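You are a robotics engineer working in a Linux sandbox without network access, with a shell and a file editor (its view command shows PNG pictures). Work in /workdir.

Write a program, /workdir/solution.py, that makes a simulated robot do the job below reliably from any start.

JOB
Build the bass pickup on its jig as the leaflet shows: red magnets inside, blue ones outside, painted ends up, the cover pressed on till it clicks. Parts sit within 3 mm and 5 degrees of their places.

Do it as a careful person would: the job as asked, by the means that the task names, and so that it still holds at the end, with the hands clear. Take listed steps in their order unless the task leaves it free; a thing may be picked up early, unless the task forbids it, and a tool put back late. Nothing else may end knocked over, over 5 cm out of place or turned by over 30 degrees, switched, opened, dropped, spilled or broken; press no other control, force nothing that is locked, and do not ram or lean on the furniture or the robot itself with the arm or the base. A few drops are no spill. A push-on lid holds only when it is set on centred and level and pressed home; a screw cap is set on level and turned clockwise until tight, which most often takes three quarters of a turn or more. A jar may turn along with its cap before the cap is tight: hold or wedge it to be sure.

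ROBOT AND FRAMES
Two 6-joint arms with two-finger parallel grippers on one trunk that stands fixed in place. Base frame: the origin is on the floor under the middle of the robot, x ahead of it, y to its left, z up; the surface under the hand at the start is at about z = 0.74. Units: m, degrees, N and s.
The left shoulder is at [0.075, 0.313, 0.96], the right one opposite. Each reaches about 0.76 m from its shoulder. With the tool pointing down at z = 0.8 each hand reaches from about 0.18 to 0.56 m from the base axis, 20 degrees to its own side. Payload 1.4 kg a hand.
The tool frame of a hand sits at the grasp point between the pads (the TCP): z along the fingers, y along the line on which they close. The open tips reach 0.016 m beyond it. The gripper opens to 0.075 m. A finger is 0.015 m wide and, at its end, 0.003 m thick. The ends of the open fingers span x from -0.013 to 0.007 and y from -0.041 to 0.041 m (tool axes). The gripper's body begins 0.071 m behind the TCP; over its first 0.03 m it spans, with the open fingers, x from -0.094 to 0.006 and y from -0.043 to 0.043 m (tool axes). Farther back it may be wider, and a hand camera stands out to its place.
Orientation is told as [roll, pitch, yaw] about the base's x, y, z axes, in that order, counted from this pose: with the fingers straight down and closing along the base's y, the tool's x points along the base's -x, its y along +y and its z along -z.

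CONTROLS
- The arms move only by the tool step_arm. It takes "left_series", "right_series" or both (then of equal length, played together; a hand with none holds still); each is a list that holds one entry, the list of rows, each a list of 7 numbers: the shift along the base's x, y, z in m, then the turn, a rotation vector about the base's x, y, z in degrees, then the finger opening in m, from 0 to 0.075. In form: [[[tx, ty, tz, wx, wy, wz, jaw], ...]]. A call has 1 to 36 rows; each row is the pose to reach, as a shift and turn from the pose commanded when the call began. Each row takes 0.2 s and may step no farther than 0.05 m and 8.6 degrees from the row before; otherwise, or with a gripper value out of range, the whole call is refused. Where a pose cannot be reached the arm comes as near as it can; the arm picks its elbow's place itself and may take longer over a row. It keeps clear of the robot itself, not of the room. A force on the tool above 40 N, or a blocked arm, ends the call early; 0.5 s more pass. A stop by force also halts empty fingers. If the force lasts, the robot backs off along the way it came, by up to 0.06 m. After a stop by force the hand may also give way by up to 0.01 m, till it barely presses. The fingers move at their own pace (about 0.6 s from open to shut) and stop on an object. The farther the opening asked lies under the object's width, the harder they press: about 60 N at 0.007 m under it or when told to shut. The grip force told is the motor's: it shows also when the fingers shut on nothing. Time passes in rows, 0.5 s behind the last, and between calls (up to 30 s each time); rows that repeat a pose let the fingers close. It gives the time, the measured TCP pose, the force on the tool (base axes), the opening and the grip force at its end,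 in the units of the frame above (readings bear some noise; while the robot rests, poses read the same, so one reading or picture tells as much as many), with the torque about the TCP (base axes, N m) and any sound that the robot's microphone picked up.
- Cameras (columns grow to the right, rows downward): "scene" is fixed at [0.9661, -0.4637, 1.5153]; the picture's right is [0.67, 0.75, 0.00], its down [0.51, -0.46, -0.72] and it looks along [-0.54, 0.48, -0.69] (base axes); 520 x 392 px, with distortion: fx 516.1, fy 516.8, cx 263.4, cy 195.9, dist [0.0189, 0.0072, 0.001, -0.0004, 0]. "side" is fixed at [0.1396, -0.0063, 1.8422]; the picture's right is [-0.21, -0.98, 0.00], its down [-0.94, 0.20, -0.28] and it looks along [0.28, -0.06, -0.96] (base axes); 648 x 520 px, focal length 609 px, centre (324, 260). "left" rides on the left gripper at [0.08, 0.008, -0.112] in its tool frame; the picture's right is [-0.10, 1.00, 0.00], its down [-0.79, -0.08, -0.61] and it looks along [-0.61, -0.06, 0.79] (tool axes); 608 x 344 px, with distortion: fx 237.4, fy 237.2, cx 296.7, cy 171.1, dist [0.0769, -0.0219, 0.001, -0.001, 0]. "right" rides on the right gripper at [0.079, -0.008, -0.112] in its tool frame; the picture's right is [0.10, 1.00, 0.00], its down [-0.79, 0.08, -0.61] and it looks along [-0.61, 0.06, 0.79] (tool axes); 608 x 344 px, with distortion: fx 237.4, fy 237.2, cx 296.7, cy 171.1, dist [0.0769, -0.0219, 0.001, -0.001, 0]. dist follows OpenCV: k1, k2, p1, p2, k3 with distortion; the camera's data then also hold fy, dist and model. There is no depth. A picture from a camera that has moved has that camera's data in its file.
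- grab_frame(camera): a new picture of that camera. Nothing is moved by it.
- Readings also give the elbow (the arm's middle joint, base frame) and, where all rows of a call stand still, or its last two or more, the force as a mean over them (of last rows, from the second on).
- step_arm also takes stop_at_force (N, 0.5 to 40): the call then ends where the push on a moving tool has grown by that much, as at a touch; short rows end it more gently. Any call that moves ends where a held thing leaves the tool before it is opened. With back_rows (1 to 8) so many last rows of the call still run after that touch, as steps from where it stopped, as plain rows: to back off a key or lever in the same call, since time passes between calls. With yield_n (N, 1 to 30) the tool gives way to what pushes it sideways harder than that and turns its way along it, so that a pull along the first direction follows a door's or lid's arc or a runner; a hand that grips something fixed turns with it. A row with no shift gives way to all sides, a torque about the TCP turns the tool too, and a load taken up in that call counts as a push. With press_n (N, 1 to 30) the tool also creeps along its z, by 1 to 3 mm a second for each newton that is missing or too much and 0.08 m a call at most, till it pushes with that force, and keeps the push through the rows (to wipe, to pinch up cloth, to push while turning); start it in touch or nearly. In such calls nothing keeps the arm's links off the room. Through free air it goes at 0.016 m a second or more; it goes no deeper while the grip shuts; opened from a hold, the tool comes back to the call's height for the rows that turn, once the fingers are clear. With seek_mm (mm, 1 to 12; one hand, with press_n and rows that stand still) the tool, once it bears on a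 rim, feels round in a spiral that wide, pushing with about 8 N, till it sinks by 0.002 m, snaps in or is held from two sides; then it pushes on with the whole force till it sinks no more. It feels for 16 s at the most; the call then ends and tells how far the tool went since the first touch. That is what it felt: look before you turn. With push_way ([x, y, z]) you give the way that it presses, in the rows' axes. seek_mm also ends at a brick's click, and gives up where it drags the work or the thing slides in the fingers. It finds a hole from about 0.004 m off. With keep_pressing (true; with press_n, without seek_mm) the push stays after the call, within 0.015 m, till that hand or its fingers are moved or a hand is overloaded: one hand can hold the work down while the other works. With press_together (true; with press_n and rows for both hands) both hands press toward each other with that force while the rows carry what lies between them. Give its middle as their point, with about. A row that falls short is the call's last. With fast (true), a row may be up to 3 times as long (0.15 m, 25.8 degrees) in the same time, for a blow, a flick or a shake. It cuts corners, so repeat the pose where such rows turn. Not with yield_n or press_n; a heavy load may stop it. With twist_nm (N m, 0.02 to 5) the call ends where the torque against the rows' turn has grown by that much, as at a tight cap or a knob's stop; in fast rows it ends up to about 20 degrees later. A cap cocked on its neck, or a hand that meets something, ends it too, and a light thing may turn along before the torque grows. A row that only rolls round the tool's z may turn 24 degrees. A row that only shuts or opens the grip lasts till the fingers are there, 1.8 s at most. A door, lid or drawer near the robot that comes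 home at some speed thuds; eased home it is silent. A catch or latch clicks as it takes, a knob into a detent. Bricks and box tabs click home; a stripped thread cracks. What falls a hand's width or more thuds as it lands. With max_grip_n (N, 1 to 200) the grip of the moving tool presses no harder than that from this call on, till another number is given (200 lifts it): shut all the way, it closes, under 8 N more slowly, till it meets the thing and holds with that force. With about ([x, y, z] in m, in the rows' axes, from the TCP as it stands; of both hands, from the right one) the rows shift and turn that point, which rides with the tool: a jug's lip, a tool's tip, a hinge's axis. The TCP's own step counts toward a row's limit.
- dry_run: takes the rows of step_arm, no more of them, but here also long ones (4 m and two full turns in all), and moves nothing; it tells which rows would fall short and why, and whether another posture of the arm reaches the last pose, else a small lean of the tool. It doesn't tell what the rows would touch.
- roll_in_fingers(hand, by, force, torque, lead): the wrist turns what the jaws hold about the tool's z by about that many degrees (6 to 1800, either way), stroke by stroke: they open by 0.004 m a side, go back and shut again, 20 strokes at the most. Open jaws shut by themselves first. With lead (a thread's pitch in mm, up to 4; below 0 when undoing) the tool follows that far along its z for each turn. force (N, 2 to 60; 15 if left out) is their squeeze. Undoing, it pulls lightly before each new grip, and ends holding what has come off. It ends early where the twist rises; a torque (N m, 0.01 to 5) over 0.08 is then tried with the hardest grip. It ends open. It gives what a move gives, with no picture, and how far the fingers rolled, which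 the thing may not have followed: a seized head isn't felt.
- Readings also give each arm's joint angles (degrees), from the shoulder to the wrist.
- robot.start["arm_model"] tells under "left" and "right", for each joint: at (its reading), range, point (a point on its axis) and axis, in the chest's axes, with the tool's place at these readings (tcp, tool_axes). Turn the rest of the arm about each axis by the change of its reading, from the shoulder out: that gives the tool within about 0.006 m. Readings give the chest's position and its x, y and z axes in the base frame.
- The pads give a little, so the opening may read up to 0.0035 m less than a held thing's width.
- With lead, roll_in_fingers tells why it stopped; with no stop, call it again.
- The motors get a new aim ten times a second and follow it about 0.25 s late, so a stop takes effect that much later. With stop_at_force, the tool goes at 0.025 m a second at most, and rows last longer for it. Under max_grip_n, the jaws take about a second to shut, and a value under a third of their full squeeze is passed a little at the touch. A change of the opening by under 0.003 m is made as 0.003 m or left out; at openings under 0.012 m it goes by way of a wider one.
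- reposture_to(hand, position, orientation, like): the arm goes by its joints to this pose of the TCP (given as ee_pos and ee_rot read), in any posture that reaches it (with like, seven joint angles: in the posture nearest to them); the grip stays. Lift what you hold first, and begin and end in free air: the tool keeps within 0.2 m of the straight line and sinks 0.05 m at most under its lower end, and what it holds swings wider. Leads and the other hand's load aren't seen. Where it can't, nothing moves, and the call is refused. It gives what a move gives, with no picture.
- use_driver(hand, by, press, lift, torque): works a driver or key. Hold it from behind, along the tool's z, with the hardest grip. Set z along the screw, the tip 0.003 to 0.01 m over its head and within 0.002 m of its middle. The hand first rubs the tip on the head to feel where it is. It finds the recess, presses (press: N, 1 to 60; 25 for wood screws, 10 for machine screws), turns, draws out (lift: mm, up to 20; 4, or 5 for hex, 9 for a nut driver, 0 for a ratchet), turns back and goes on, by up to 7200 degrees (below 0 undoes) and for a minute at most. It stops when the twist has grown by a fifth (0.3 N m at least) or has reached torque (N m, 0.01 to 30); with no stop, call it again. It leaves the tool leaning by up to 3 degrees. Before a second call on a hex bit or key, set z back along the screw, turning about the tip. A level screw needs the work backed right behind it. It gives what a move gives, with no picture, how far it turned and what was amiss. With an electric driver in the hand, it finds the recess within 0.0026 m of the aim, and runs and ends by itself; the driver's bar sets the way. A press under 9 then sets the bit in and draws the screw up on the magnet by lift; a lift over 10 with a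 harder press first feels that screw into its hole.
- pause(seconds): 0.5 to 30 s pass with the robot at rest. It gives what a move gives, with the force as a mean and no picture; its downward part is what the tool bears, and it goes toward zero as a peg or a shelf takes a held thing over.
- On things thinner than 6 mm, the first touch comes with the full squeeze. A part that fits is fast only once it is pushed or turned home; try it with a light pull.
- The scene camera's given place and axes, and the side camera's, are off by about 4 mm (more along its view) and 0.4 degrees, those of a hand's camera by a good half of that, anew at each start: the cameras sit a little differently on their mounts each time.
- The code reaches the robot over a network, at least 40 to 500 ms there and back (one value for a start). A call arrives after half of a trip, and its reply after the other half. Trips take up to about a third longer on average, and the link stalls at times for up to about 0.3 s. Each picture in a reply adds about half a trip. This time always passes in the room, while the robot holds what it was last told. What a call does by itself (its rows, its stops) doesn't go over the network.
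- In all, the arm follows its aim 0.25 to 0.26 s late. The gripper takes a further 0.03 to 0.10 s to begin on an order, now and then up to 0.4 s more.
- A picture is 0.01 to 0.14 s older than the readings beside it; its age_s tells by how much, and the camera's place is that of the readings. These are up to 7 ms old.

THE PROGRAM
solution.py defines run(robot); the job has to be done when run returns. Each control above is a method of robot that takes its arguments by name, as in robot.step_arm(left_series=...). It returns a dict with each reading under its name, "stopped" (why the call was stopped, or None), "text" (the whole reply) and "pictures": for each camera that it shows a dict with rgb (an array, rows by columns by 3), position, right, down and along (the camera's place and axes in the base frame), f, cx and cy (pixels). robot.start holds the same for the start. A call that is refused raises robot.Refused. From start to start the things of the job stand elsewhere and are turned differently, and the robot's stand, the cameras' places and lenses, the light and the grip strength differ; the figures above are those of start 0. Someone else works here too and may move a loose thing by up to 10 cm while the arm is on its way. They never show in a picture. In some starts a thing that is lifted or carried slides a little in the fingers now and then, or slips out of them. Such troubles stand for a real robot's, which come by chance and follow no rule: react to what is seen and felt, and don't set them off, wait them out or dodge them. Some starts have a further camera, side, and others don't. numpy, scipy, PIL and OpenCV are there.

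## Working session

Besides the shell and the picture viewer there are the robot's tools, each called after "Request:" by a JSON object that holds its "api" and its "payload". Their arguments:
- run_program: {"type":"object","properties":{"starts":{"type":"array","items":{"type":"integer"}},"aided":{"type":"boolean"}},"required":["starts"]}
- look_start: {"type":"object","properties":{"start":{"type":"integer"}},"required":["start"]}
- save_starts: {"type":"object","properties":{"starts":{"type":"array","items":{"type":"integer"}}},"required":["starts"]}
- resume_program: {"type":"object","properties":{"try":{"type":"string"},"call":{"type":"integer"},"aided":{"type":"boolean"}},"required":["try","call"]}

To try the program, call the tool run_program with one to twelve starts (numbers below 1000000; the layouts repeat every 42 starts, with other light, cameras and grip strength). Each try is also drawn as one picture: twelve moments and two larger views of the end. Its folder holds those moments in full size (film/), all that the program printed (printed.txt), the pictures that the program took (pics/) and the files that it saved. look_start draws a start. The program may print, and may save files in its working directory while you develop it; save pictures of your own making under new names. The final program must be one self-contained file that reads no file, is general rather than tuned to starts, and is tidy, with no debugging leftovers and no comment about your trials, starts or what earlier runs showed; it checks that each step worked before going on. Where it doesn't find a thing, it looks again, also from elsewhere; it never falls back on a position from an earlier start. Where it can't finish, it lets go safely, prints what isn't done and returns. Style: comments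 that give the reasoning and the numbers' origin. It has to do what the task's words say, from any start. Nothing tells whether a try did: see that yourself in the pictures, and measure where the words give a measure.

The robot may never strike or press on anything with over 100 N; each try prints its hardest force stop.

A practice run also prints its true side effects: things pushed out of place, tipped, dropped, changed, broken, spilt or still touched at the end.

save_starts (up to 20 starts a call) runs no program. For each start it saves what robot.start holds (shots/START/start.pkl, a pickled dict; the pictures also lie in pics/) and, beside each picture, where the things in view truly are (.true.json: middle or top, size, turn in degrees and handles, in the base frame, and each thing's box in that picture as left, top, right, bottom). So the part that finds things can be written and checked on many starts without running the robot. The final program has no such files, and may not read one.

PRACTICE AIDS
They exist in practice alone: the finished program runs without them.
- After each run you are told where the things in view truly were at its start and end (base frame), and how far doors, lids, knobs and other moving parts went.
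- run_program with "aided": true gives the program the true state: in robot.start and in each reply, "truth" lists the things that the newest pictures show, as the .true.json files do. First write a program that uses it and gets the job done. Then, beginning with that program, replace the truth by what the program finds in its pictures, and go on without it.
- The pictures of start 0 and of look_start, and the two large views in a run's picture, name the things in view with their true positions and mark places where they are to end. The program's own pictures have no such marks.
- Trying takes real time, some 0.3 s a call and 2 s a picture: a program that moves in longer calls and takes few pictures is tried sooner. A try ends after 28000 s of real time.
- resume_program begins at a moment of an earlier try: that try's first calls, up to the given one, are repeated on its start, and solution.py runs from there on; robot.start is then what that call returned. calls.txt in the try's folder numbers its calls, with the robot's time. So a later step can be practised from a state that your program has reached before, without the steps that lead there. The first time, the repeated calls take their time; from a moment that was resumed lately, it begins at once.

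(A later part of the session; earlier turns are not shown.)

```bash
cd /workdir && tail -n 3 v/bg1.txt; tail -n 3 v/bg2.txt; for d in runs/*/surveys; do echo $d $(ls $d | wc -l); done | awk '$2>1'; cat svl.py t51.py t48.py; cat devwrap.py e5.py
```

```text
runs/035_start42/surveys 4
runs/035_start43/surveys 33
runs/035_start44/surveys 16
runs/035_start47/surveys 5
runs/035_start58/surveys 13
runs/035_start60/surveys 5
"""loads a pickled survey into a Bench and Views of the present src"""
from dev import *
_logs={}
def load_survey(f):
    D=pickle.load(open(f,'rb'));run=f.split('/')[-3]
    if run not in _logs:_logs.clear();_logs[run]=pickle.load(open(f'/workdir/runs/{run}/log.pkl','rb'))
    L=_logs[run];B=Bench();views=[]
    for t,(pose,former,kind) in zip([B.jig]+B.boards+B.plates+B.magnets,D['things']):
        t.former=former
        if kind=='lying':t.shape=LYING_MAGNET[t.shape.colour]
        if pose is not None:B.put(t,pose,SEATED)
    if D['leaflet']:B.leaflet=Thing('leaflet',Shape(D['leaflet'][1],None));B.put(B.leaflet,D['leaflet'][0],SEATED)
    for d in D['views']:
        p=list(L[d['call']][2]['pictures'].values())[0];v=View(dict(p,rgb=cv2.imdecode(p['rgb'],1)),None,d['wood'])
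        v.clear=np.unpackbits(d['clear']).reshape(v.clear.shape).astype(np.float32);v.slopes*=v.clear[...,None];v.tones,_=v._tones(d['wood']);v.pose=d['pose'];v.call=d['call'];views.append(v)
        B.belief.add(v,spread(1,1,1,.2,.2,.2))
    return B,views
"""magnets found in all pickled surveys"""
from svl import *
out={}
for f in sorted(glob.glob('sv/sv_*')):
    B,V=load_survey(f);B.find_magnets(V)
    out[f]=[(m.shape.colour,m.shape.kind,None if m.pose is None else m.pose[:3,3].round()) for m in B.magnets]
    print(f[6:-4],*[f"{c[0]}{k[0]}{p}" for c,k,p in out[f]],flush=True)
"""t48.py run [upto]: replays a run and pickles its surveys into its folder"""
import sys,pickle,numpy as np,os as _os,pickle as _pickle
from replay import replay
s=open('/workdir/devwrap.py').read();exec(s[s.index('def _keep_surveys'):s.index('if __name__ != "sol"')])
run=sys.argv[1]
replay(run,upto=int(sys.argv[2]) if len(sys.argv)>2 else 10**9,hook=lambda g:_keep_surveys(g,f'/workdir/runs/{run}/surveys'))


# ================================================================ development wrapper
import pickle as _pickle, time as _time, traceback as _tb, os as _os
np.set_printoptions(precision=2, suppress=True, linewidth=170, floatmode="fixed")
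_STATE = {"calls": 0, "log": [], "shots": 0}
DRAW = True


def note(*items):
    out = []
    for i in items:
        if isinstance(i, np.ndarray) and i.shape == (6,) and not (items[-1] is i and items[0] == "thread"):
            i = i / [1, 1, 1, DEG, DEG, DEG]
        out.append(f"{i:.2f}" if isinstance(i, float) else str(i))
    print(f"[{_STATE['calls']}]", *out, flush=True, file=_STATE.get("out"))


def describe(r):
    T = r.tool
    return (f"{r.arm.name} c{r.cost:.1f} lean{np.arcsin(-r.grasp[0, 2] * np.sign(r.grasp[1, 1])) / DEG:.0f} x{point(r.grasp, FINGERTIP)[0]:.0f} "
            f"z{point(r.grasp, FINGERTIP)[2]:.1f} yaw{np.arctan2(-T[0, 1], T[1, 1]) / DEG:.0f}" + ("" if r.seat.entry else f" ->rest {r.seat.pose[:2, 3].round()}"))


def _pack(reply):
    reply = dict(reply)
    reply["pictures"] = {c: dict(p, rgb=cv2.imencode(".png", p["rgb"])[1]) for c, p in (reply.get("pictures") or {}).items()}
    return reply


class _Logged:
    def __init__(self, robot):
        self.robot, self.start, self.Refused = robot, robot.start, robot.Refused
        _STATE["log"].append(("start", {}, _pack(robot.start)))

    def __getattr__(self, name):
        def call(**kw):
            reply = getattr(self.robot, name)(**kw)
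            _STATE["calls"] += 1
            _STATE["log"].append((name, kw, _pack(reply)))
            if reply.get("stopped") or any(w in reply["text"] for w in ("click", "thud", "crack", "sound", "heard", "out of reach")):
                note("!!", reply.get("stopped"), "|", [l[:200] for l in reply["text"].split("\n") if not l.startswith(("left_", "right_", "chest", "t:", "stopped")) and "joints allow" not in l])
            return reply
        return call


_fit, _polish = View.fit, View.polish


def _logged_fit(self, shape, expected, covariance, blockers=()):
    fit = _fit(self, shape, expected, covariance, blockers)
    fit.swell = getattr(self, "swell", 0)
    self.__dict__.setdefault("fits", []).append((shape, fit, blockers))
    return fit


View.fit = _logged_fit


def note_swell(view, shape, swell):
    view.swell = swell


def note_fit(view, shape, fit):
    view.__dict__.setdefault("fits", []).append((shape, fit, ()))


_look = Arm.look


def _draw(view):
    k = 2
    im = cv2.resize(np.ascontiguousarray(np.clip(view.image, 0, 255).astype(np.uint8)[..., ::-1]), None, fx=k, fy=k, interpolation=cv2.INTER_CUBIC)
    row = 0
    for shape, fit, blockers in getattr(view, "fits", [])[-12:]:
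        if fit.seen > 0:
            c = (0, 255, 0) if fit.good else (0, 0, 255)
            for p in view.outline(shape, fit.pose, blockers)[1]:
                cv2.circle(im, tuple(np.round(((p + .5) * k - .5) * 16).astype(int)), 14, c, -1, cv2.LINE_AA, 4)
            row += 1
            cv2.putText(im, f"{shape.colour} e{fit.edges:.2f} c{fit.colour:.2f} s{fit.seen:.2f} z{fit.surprise:.0f}", (4, 18 * row), 0, 0.55, c, 1, cv2.LINE_AA)
    _os.makedirs("fits", exist_ok=True)
    cv2.imwrite(f"fits/{view.call:03d}.jpg", im, [cv2.IMWRITE_JPEG_QUALITY, 88])


def _logged_look(self):
    if DRAW and _STATE.get("view") is not None:
        _draw(_STATE["view"])
    view = _look(self)
    view.call, _STATE["view"] = _STATE["calls"], view
    return view


Arm.look = _logged_look
_run = run


def run(robot):
    t0 = _time.process_time()
    _out = open("notes.txt", "w") if not _STATE.get("replay") else None
    _STATE["out"] = _out
    try:
        _run(_Logged(robot))
    except Exception:
        print(_tb.format_exc()[-400:])
    finally:
        if DRAW and _STATE.get("view") is not None:
            _draw(_STATE["view"])
        if not _STATE.get("replay"):
            _pickle.dump(_STATE["log"], open("log.pkl", "wb"))
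        print(f"cpu {_time.process_time() - t0:.0f} s, calls {_STATE['calls']}, t {_STATE['log'][-1][2].get('t')}")


def _keep_surveys(g, folder):
    """saves what each round of a survey starts from"""
    find, survey, st = g["Bench"].find_slabs, g["Builder"].survey, {}
    def things(b): return [b.jig] + b.boards + b.plates + b.magnets
    def _survey(self):
        st["first"] = None
        survey(self)
    def _find(self, views):
        if st["first"] is None:
            st["first"] = [(t.pose, list(t.former), t.shape.kind) for t in things(self)]
        find(self, views)
        _os.makedirs(folder, exist_ok=True)
        _pickle.dump(dict(views=[dict(call=v.call, pose=v.pose, clear=np.packbits(v.clear > 0), wood=v.wood) for v in views], things=st["first"],
                          leaflet=self.leaflet and (self.leaflet.pose, self.leaflet.shape.size)), open(f"{folder}/{g['_STATE']['calls']:04d}.pkl", "wb"))
    g["Bench"].find_slabs, g["Builder"].survey = _find, _survey


if __name__ != "sol":
    _keep_surveys(globals(), "surveys")


# experiment: parts are let fall on their way, to practise the recovery
_rng = np.random.default_rng(int(_time.time() * 1000) % 100000)
_drops = {}
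_deliver, _send = Builder.deliver, Arm.send
DROPS = {"plate": 1, "upright": 1}
def _exp_deliver(self, arm, seat):
    part = arm.load
    if _drops.get(part, 0) < DROPS.get(part.shape.kind, 0):
        _drops[part] = _drops.get(part, 0) + 1
        arm.drop_at = _rng.uniform(0.15, 0.9)
    _deliver(self, arm, seat)
def _exp_call(self, control, **kw):
    if control == "step_arm" and getattr(self, "drop_at", None):
        rows = kw[self.name + "_series"][0]
        k = int(self.drop_at * len(rows)); self.drop_at = None
        for r in rows[k:]: r[6] = min((self.gap + 8) / 1000, 0.075)
        del rows[k + 3:]
        self.take_reading(_call(self, control, **kw))
        note("EXP drop", self.load.name, self.pose()[:3, 3])
        self.command_known = False
        self.settle_command()
        raise Trouble("EXP dropped " + self.load.name)
    return _call(self, control, **kw)
_call = Arm.call
Arm.call = _exp_call
Builder.deliver = _exp_deliver
ROUNDS = 200
```

```bash
cd /workdir; cat near.py fc.py nt.sh ed.py; cat t52.py t53.py
```

```text
"""near.py run:x,y,z[:upto] ... crops of the last survey pictures round a place"""
import sys,pickle,glob,cv2,numpy as np
from mont import mont
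ims=[]
for a in sys.argv[1:]:
    p=a.split(':');L=pickle.load(open(glob.glob(f'/workdir/runs/{p[0]}*')[0]+'/log.pkl','rb'));P=np.array(p[1].split(','),float)/1000;upto=int(p[2]) if len(p)>2 else len(L)
    c=[]
    for k in [k for k in range(upto) if L[k][0]=='grab_frame'][-int(p[3]) if len(p)>3 else -12:]:
        q=list(L[k][2]['pictures'].values())[0];d=np.array([q['right'],q['down'],q['along']])@(P-q['position'])
        u=d[:2]/d[2];u=u*(1+.077*u@u)*q['f']+(q['cx'],q['cy'])
        if d[2]>0 and 30<u[0]<580 and 20<u[1]<290:
            im=cv2.imdecode(q['rgb'],1)[...,::-1].copy();s=int(.2/d[2]*237);cr=cv2.getRectSubPix(im,(s,int(s*.75)),tuple(map(float,u)))
            c.append((np.linalg.norm(d)+(cr.max(2)<50).mean(),k,cv2.resize(cr,(400,300),interpolation=cv2.INTER_CUBIC)))
    for _,k,im in sorted(c,key=lambda x:x[0])[:3]:cv2.putText(im,f"{p[0]} {k}",(2,16),0,.55,(0,255,255),2);ims.append(im)
mont(ims,'v/m.png',3,1)
"""fc.py run cols zoom call:x0,y0,x1,y1 ... -> v/m.png (crops of the annotated pictures; box in raw pixels)"""
import sys,glob,cv2
from mont import mont
d=sorted(glob.glob(f'/workdir/runs/{sys.argv[1]}*'))[0];ims=[];z=float(sys.argv[3]);box=None
for a in sys.argv[4:]:
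    k=a.split(':')[0];box=list(map(int,a.split(':')[1].split(','))) if ':' in a else box
    k=str(min(int(f[-7:-4]) for f in glob.glob(d+'/fits/*') if int(f[-7:-4])>=int(k)));im=cv2.imread(f'{d}/fits/{int(k):03d}.jpg')
    if box:im=im[2*box[1]:2*box[3],2*box[0]:2*box[2]]
    im=cv2.resize(im,None,fx=z/2,fy=z/2,interpolation=cv2.INTER_CUBIC if z>2 else cv2.INTER_AREA);cv2.putText(im,k,(2,im.shape[0]-4),0,.45,(0,255,255),1);ims.append(im)
mont(ims,'v/m.png',int(sys.argv[2]),1)
#!/bin/bash
# nt.sh run [from to] [all]: the notes of a run, briefly
f=runs/$1/notes.txt; a=${2:-0}; b=${3:-9999}
awk -v a=$a -v b=$b '/^\[/{n=substr($1,2)+0} n>=a&&n<=b' $f | if [ -z "$4" ]; then grep -v -E "thread |descend|^  |^\[[0-9]+\] (gap|hold|deliver|down|threaded|survey)"; else cat; fi | sed -E 's/np.float64//g; s/  +/ /g' | cut -c1-150
def sub(f,a,b):
    f=f if '/' in f or f.startswith('dev') else [x for x in __import__('glob').glob('/workdir/src/*') if x.split('/')[-1].startswith(f+'_')][0]
    s=open(f).read(); assert s.count(a)==1,(f,a[:60],s.count(a)); open(f,'w').write(s.replace(a,b))
def between(f,a,b,new):
    """replaces from the start of a up to (not including) b; b=None: to the end"""
    f=f if '/' in f or f.startswith('dev') else [x for x in __import__('glob').glob('/workdir/src/*') if x.split('/')[-1].startswith(f+'_')][0]
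    s=open(f).read(); assert s.count(a)==1,(f,a[:60],s.count(a)); i=s.index(a); j=len(s) if b is None else s.index(b,i+1); open(f,'w').write(s[:i]+new+s[j:])
"""offline planning for magnets dropped at random places: t52.py count seed"""
from t26 import *
rng=np.random.default_rng(int(sys.argv[2]));bad=0
for n in range(int(sys.argv[1])):
    s=int(rng.integers(42));b=setup(s);B=b.bench
    for part,seat in zip(B.plates[:2],[b.steps['baseplate'][0],b.steps['coil'][0]]):part.pose=seat.pose;b.seated[seat]=part;B.put(part,seat.pose,SEATED)
    m=B.magnets[int(rng.integers(4))];m.shape=LYING_MAGNET[m.shape.colour];L=m.shape.size[0];x0,y0=B.jig.pose[:2,3]
    for o in B.magnets:
        if o is not m and o.shape.kind=='lying':B.forget(o)
    def free(P):
        sp=np.c_[apply(P,[(x,0,6) for x in np.linspace(-L/2+2,L/2-2,5)]),np.full(5,6)]
        return B.clearance(sp[None],m,table=0)[0]>-.05
    while True:
        place=np.array([x0+rng.uniform(-130,70),y0+rng.uniform(-300,60),800]);B.forget(m);z=B.footholds(place)[0][2];m.pose=flat(*place[:2],z,rng.uniform(0,2*np.pi));B.put(m,m.pose,SEATED)
        if free(m.pose):break
    for _ in range(int(rng.uniform(0,100)) if z==TABLE else 0):     # rolls
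        if not free(m.pose@flat(0,1,0)):break
        m.pose=m.pose@flat(0,1,0)
    out=[f"{s} {(m.pose-B.jig.pose)[:3,3].round()} x{m.pose[0,3]:.0f} yaw{yaw_of(m.pose)/DEG:.0f}"];t0=time.time()
    for _ in range(4):
        r=plan(B,b.arms,[m],b.steps['magnets'],lambda sh:0);out.append(f"{r.arm.name[0]}{min(r.cost,99):.1f} l{np.arcsin(-r.grasp[2,2]*0+np.hypot(*r.grasp[:2,2]))/DEG:.0f}"+(' X' if abs(r.grasp[0,1])>.7 else ''))
        if r.cost>=NEVER:bad+=1;out.append('FAIL');break
        P=r.seat.pose
        if tilt_of(P)>1:break
        B.put(m,P,SEATED)
    print(*out,f"{time.time()-t0:.0f}s",sep=' | ',flush=True)
print('bad',bad)
"""which kinds of grasp get at magnets that rolled against something"""
from t26 import *
rng=np.random.default_rng(3);rows=[]
corners=[tool_pose((np.interp(l/DEG,(-36,0,1,36),(0,-7.5,7.5,0)),0,0),0,l)@rigid(-lower_corner(l)) for l in LEANS]
for n in range(int(sys.argv[1])):
    s=int(rng.integers(42));b=setup(s);B=b.bench
    for part,seat in zip(B.plates[:2],[b.steps['baseplate'][0],b.steps['coil'][0]]):part.pose=seat.pose;b.seated[seat]=part;B.put(part,seat.pose,SEATED)
    m=B.magnets[int(rng.integers(4))];m.shape=LYING_MAGNET[m.shape.colour];L=m.shape.size[0];x0,y0=B.jig.pose[:2,3]
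    for o in B.magnets:
        if o is not m and o.shape.kind=='lying':B.forget(o)
    def free(P):
        sp=np.c_[apply(P,[(x,0,6) for x in np.linspace(-L/2+2,L/2-2,5)]),np.full(5,6)]
        return B.clearance(sp[None],m,table=0)[0]>-.05
    for tr in range(999):
        place=np.array([x0+rng.uniform(-130,85),y0+rng.uniform(-300,60),800]);B.forget(m);z=B.footholds(place)[0][2];m.pose=flat(*place[:2],z,rng.uniform(0,2*np.pi));B.put(m,m.pose,SEATED)
        if not free(m.pose):continue
        for _ in range(60):
            if not free(m.pose@flat(0,1,0)):break
            m.pose=m.pose@flat(0,1,0)
        else:continue
        if abs(B.footholds(m.pose[:3,3]+50*UP)[0][2]-z)<1:break
    def best(kinds,w):
        T=m.pose@np.array([[flat(x,y,.8,yaw)@c for x,y,yaw in kinds] for c in corners])
        return min(min(effort(B,a,T,w+PLAY_TO_TAKE,m).min() for a in b.arms),99)
    Y=(0,np.pi);X=(-np.pi/2,np.pi/2)
    r=[best([(x,0,y) for x in (3-L/2,6-L/2,0,L/2-6) for y in Y],12),best([(x,o,y) for x in (5-L/2,L/2-5) for o in (-6,6) for y in Y],12),
       best([(x,o,y) for x in (5-L/2,L/2-5) for o in (-9,9) for y in Y],12),
       best([(0,o,y) for o in (-4,0,4) for y in X],L),best([(0,o,y) for o in (-6,6) for y in X],L),best([(x,o,y) for x in (-4,4) for o in (-4,4) for y in X],L)]
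    rows.append(r)
    if min(r[0],r[3])>20:print(s,(m.pose-B.jig.pose)[:3,3].round(),round(m.pose[0,3]),round(yaw_of(m.pose)/DEG),np.round(r,1),flush=True)
R=np.array(rows)<20
for c in ([0],[0,3],[0,1],[0,2],[0,1,3],[0,2,3],[0,1,4],[0,2,4],[0,2,5],[0,1,2,3,4,5]):print(c,R[:,c].any(1).mean().round(2))
```

```bash
cd /workdir && cp -r src src_035 && ./build.sh final && cat build.sh && python -c "import ast;ast.parse(open('solution.py').read())" && grep -n "note\|describe" solution.py | head; wc -l solution.py
```

```text
1821 solution.py
#!/bin/bash
# build.sh [final]: concatenates the pieces into solution.py (with the logging wrapper unless final)
cd /workdir
if [ "$1" = final ]; then cat src/[0-9]*.py | grep -v -E '^ *note(_fit|_swell)?\(' > solution.py; else cat src/[0-9]*.py devwrap.py > solution.py; fi
python3 -m py_compile solution.py && wc -l solution.py
1821 solution.py
```

Request:
{"api": "run_program", "payload": {"starts": [89,131]}}

```text
start 89: the program ran to its end; ended at 652 s after 296 calls; force stops 0; side effects: none; picture: runs/036_start89/film.png
truly, at the start (base frame, m): brass baseplate middle [0.521, 0.178, 0.761], turned 167.0 degrees; copper coil middle [0.379, -0.273, 0.755], turned 38.0 degrees; short magnet middle [0.379, -0.36, 0.746], turned 85.0 degrees; tall magnet middle [0.377, -0.395, 0.753], turned 52.0 degrees; tall magnet middle [0.523, -0.216, 0.753], turned -125.0 degrees; short magnet middle [0.476, -0.41, 0.752], turned 149.0 degrees; top plate middle [0.466, 0.096, 0.759], turned -3.0 degrees; pickup cover middle [0.462, 0.026, 0.76], turned -3.0 degrees; plate board middle [0.46, 0.1, 0.748], turned -93.0 degrees; red patch plug middle [0.46, 0.285, 0.747], turned -178.0 degrees; pickup jig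 middle [0.47, -0.1, 0.753], turned -90.0 degrees; red patch plug middle [0.5, 0.285, 0.747], turned -178.0 degrees; green patch plug middle [0.54, 0.285, 0.747], turned -178.0 degrees; magnet board middle [0.47, -0.315, 0.746], turned -90.0 degrees; pickup leaflet middle [0.634, -0.1, 0.883], turned -90.0 degrees; green patch plug middle [0.58, 0.285, 0.747], turned -178.0 degrees
truly, at the end (base frame, m): brass baseplate middle [0.469, -0.101, 0.763], turned 90.0 degrees; copper coil middle [0.469, -0.101, 0.768], turned 90.0 degrees; short magnet middle [0.469, -0.13, 0.773], turned -164.0 degrees; tall magnet middle [0.469, -0.111, 0.774], turned -15.0 degrees; tall magnet middle [0.469, -0.092, 0.774], turned 81.0 degrees; short magnet middle [0.469, -0.072, 0.773], turned 76.0 degrees; top plate middle [0.47, -0.101, 0.777], turned 90.0 degrees; pickup cover middle [0.469, -0.101, 0.771], turned 90.0 degrees; yellow patch plug middle [0.46, -0.486, 0.747], turned 2.0 degrees; red patch lead middle [0.481, 0.409, 0.743]; red patch plug middle [0.46, 0.285, 0.747], turned -178.0 degrees; magnet board middle [0.47, -0.315, 0.746], turned -90.0 degrees; yellow patch plug middle [0.5, -0.486, 0.747], turned 2.0 degrees; red patch plug middle [0.5, 0.285, 0.747], turned -178.0 degrees; blue patch plug middle [0.54, -0.486, 0.747], turned 2.0 degrees; green patch plug middle [0.54, 0.285, 0.747], turned -178.0 degrees
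truly, parts that move: middle fret slides from 0 (shut) to 2 (open) mm: 0 at the start, 0 to 0 on the way, 0 at the end
The pickup is built and its cover has clicked.

start 131: the program ran to its end; ended at 1555 s after 749 calls; force stops 0; side effects: none; picture: runs/036_start131/film.png
truly, at the start (base frame, m): brass baseplate middle [0.521, 0.178, 0.761], turned 167.0 degrees; copper coil middle [0.379, -0.273, 0.755], turned 38.0 degrees; short magnet middle [0.379, -0.36, 0.746], turned 85.0 degrees; tall magnet middle [0.377, -0.395, 0.753], turned 52.0 degrees; tall magnet middle [0.523, -0.216, 0.753], turned -125.0 degrees; short magnet middle [0.476, -0.41, 0.752], turned 149.0 degrees; top plate middle [0.466, 0.096, 0.759], turned -3.0 degrees; pickup cover middle [0.462, 0.026, 0.76], turned -3.0 degrees; pickup jig middle [0.47, -0.1, 0.753], turned -90.0 degrees; magnet board middle [0.47, -0.315, 0.746], turned -90.0 degrees; pickup leaflet middle [0.634, -0.1, 0.883], turned -90.0 degrees; plate board middle [0.46, 0.1, 0.748], turned -93.0 degrees; red patch plug middle [0.46, 0.285, 0.747], turned -178.0 degrees; yellow patch plug middle [0.46, -0.486, 0.747], turned 2.0 degrees; yellow patch plug middle [0.5, -0.486, 0.747], turned 2.0 degrees; red patch plug middle [0.5, 0.285, 0.747], turned -178.0 degrees
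truly, at the end (base frame, m): brass baseplate middle [0.469, -0.101, 0.763], turned 90.0 degrees; copper coil middle [0.469, -0.1, 0.768], turned -90.0 degrees; short magnet middle [0.328, -0.071, 0.751], turned 89.0 degrees; tall magnet middle [0.469, -0.11, 0.774], turned -23.0 degrees; tall magnet middle [0.469, -0.091, 0.774], turned 87.0 degrees; short magnet middle [0.468, -0.072, 0.773], turned 75.0 degrees; top plate middle [0.466, 0.096, 0.759], turned -3.0 degrees; pickup cover middle [0.462, 0.026, 0.76], turned -3.0 degrees; red patch lead middle [0.481, 0.409, 0.743]; red patch plug middle [0.46, 0.285, 0.747], turned -178.0 degrees; yellow patch plug middle [0.46, -0.486, 0.747], turned 2.0 degrees; magnet board middle [0.47, -0.315, 0.746], turned -90.0 degrees; red patch plug middle [0.5, 0.285, 0.747], turned -178.0 degrees; yellow patch plug middle [0.5, -0.486, 0.747], turned 2.0 degrees; green patch plug middle [0.54, 0.285, 0.747], turned -178.0 degrees; blue patch plug middle [0.54, -0.486, 0.747], turned 2.0 degrees
truly, parts that move: middle fret slides from 0 (shut) to 2 (open) mm: 0 at the start, 0 to 0 on the way, 0 at the end
Setback: the coil is not where it was
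Setback: the blue magnet is not where it should be
Setback: the blue part is not found
Setback: the blue part is not found
Setback: the blue part is not found
Setback: the blue part is not found
Setback: the left arm does not reach that far
Setback: the left arm does not reach that far
Setback: the left arm does not reach that far
Setback: the left arm does not reach that far
Setback: the left arm does not reach that far
Not done: magnets, top plate, cover
```

View /workdir/runs/036_start131/film.png

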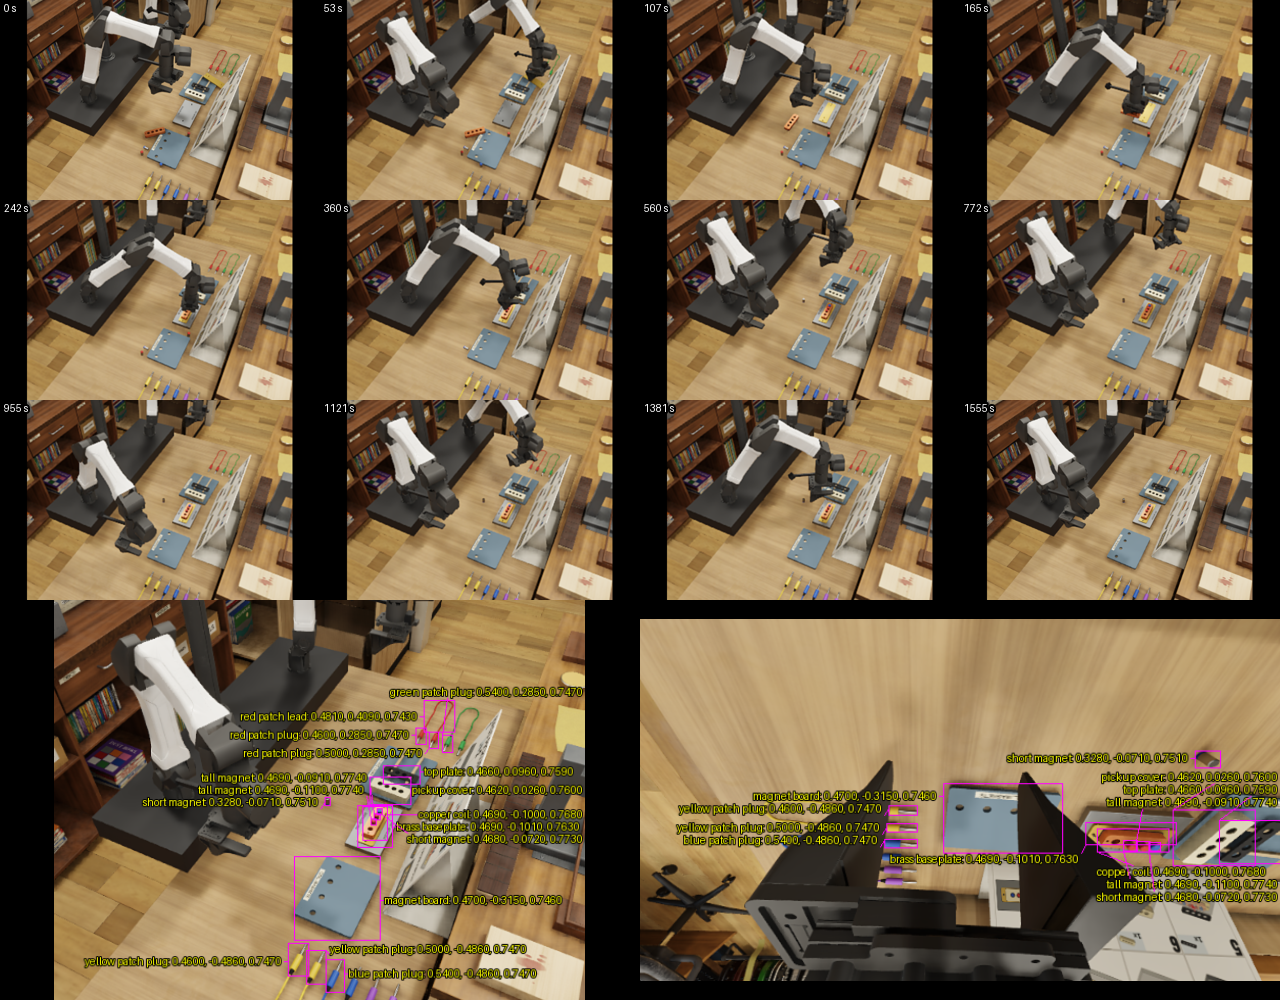

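```bash
cd /workdir && ls runs/036_start131 runs/036_start131/pics | head -20; ls runs/036_start131/pics | wc -l; awk '{print}' runs/036_start131/calls.txt | cut -c1-140 | sed -n 1,12p; grep -c . runs/036_start131/calls.txt
```

```text
runs/036_start131:
calls.txt
film
film.png
pics
printed.txt
solution.py

runs/036_start131/pics:
000_left.json
000_left.png
000_right.json
000_right.png
000_scene.json
000_scene.png
000_side.json
000_side.png
003_left.json
003_left.png
006_left.json
644
1 1.0 s reposture_to
2 4.2 s step_arm
3 4.2 s grab_frame
4 7.0 s step_arm
5 7.1 s grab_frame
6 10.2 s step_arm
7 10.3 s grab_frame
8 14.3 s step_arm
9 15.1 s reposture_to
10 17.3 s step_arm
11 17.4 s grab_frame
12 20.7 s step_arm
749
```

```bash
cd /workdir && awk '$2>330 && $2<470' runs/036_start131/calls.txt | grep grab | tr '\n' ';' ; ls runs/036_start131/pics/*.png | sed -n 100,125p | xargs -n1 basename | tr '\n' ' '; cat mont.py
```

```text
157 333.5 s grab_frame;159 335.7 s grab_frame;161 339.4 s grab_frame;163 343.0 s grab_frame;165 346.6 s grab_frame;167 348.2 s grab_frame;169 350.4 s grab_frame;174 360.1 s grab_frame;176 370.4 s grab_frame;178 372.8 s grab_frame;180 375.1 s grab_frame;183 379.0 s grab_frame;185 385.5 s grab_frame;192 399.5 s grab_frame;194 402.7 s grab_frame;196 406.1 s grab_frame;198 409.2 s grab_frame;202 418.9 s grab_frame;204 422.4 s grab_frame;206 425.6 s grab_frame;208 435.7 s grab_frame;210 439.7 s grab_frame;212 443.6 s grab_frame;216 453.6 s grab_frame;218 457.5 s grab_frame;220 461.4 s grab_frame;222 465.1 s grab_frame;224 468.7 s grab_frame;278_left.png 280_left.png 282_left.png 284_left.png 288_right.png 290_right.png 293_right.png 295_right.png 297_right.png 299_right.png 301_right.png 305_left.png 308_left.png 310_left.png 312_left.png 314_left.png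 316_left.png 321_right.png 323_right.png 325_right.png 327_right.png 329_right.png 331_right.png 333_right.png 338_left.png 340_left.png import sys,cv2,numpy as np
def mont(files,out,cols=3,scale=1.0,labels=True):
    ims=[cv2.imread(f) if isinstance(f,str) else f for f in files]
    ims=[cv2.resize(i,None,fx=scale,fy=scale,interpolation=cv2.INTER_CUBIC if scale>1 else cv2.INTER_AREA) for i in ims]
    h=max(i.shape[0] for i in ims); w=max(i.shape[1] for i in ims)
    rows=(len(ims)+cols-1)//cols
    M=np.zeros((rows*h,cols*w,3),np.uint8)
    for k,i in enumerate(ims):
        r,c=divmod(k,cols); M[r*h:r*h+i.shape[0],c*w:c*w+i.shape[1]]=i
        if labels and isinstance(files[k],str): cv2.putText(M,files[k][-28:],(c*w+3,r*h+12),0,0.4,(0,255,255),1)
    cv2.imwrite(out,M)
if __name__=='__main__':
    mont(sys.argv[4:],sys.argv[1],int(sys.argv[2]),float(sys.argv[3]))
```

```bash
cd /workdir && P=runs/036_start131/pics; python mont.py v/m.png 3 0.75 $P/174_*.png $P/176_*.png $P/178_*.png $P/180_*.png $P/183_*.png $P/185_*.png $P/192_*.png $P/194_*.png $P/208_*.png
```

```text
[ WARN:0@0.008] global loadsave.cpp:275 findDecoder imread_('runs/036_start131/pics/174_*.png'): can't open/read file: check file path/integrity
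[ WARN:0@0.008] global loadsave.cpp:275 findDecoder imread_('runs/036_start131/pics/176_*.png'): can't open/read file: check file path/integrity
[ WARN:0@0.024] global loadsave.cpp:275 findDecoder imread_('runs/036_start131/pics/183_*.png'): can't open/read file: check file path/integrity
Traceback (most recent call last):
  File "/workdir/mont.py", line 13, in <module>
    mont(sys.argv[4:],sys.argv[1],int(sys.argv[2]),float(sys.argv[3]))
    ~~~~^^^^^^^^^^^^^^^^^^^^^^^^^^^^^^^^^^^^^^^^^^^^^^^^^^^^^^^^^^^^^^
  File "/workdir/mont.py", line 4, in mont
    ims=[cv2.resize(i,None,fx=scale,fy=scale,interpolation=cv2.INTER_CUBIC if scale>1 else cv2.INTER_AREA) for i in ims]
         ~~~~~~~~~~^^^^^^^^^^^^^^^^^^^^^^^^^^^^^^^^^^^^^^^^^^^^^^^^^^^^^^^^^^^^^^^^^^^^^^^^^^^^^^^^^^^^^^^
cv2.error: OpenCV(4.12.0) /io/opencv/modules/imgproc/src/resize.cpp:4208: error: (-215:Assertion failed) !ssize.empty() in function 'resize'
```

View /workdir/v/m.png

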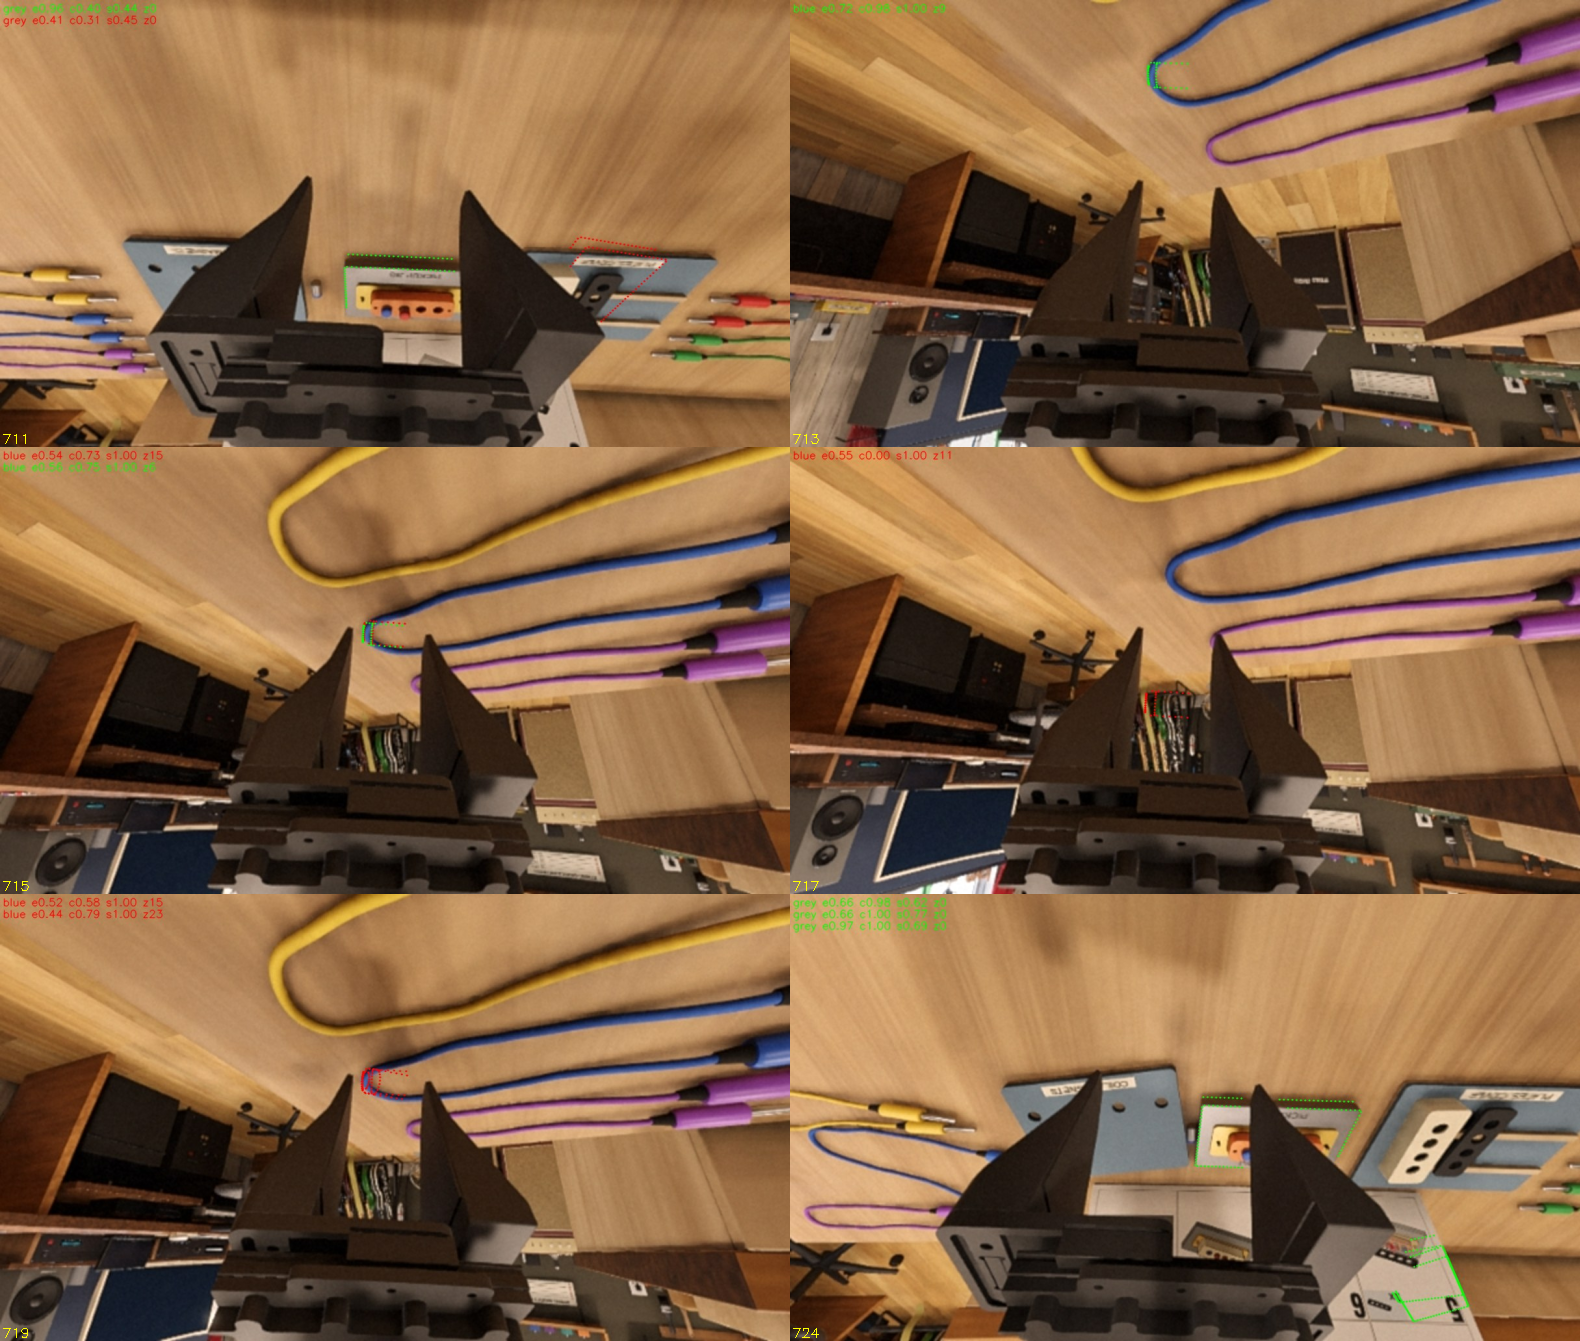

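```bash
cd /workdir && P=runs/036_start131/pics; ls $P/*.png | xargs -n1 basename | sed -n 62,90p | tr '\n' ' '; python mont.py v/m.png 3 0.75 $(ls $P/*.png | awk -F/ '{n=substr($NF,1,3)+0} n>=170&&n<=200' | head -12)
```

```text
178_right.png 180_right.png 182_right.png 185_right.png 187_right.png 189_right.png 192_right.png 194_right.png 196_right.png 198_right.png 200_right.png 206_right.png 208_right.png 210_right.png 212_right.png 216_right.png 218_right.png 226_right.png 228_right.png 230_right.png 232_right.png 236_left.png 239_left.png 241_left.png 243_left.png 245_left.png 247_left.png 252_right.png 254_right.png 
```

View /workdir/v/m.png

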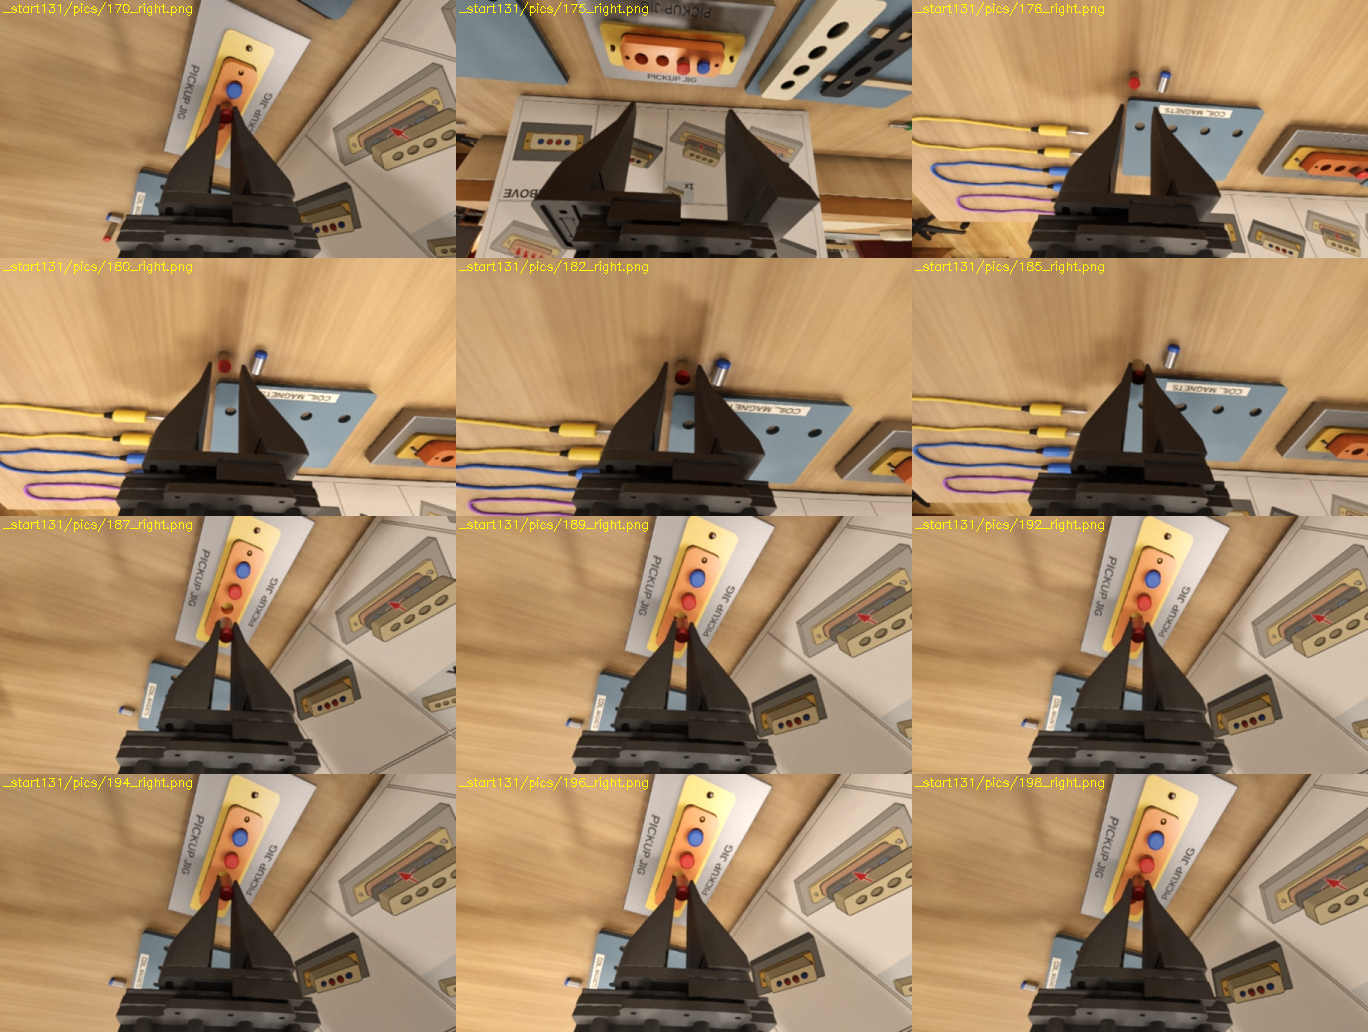

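```bash
cd /workdir && P=runs/036_start131/pics; python mont.py v/m.png 3 0.8 $(ls $P/*.png | awk -F/ '{n=substr($NF,1,3)+0} n>=208&&n<=233' | head -12)
```

```text
(no output)
```

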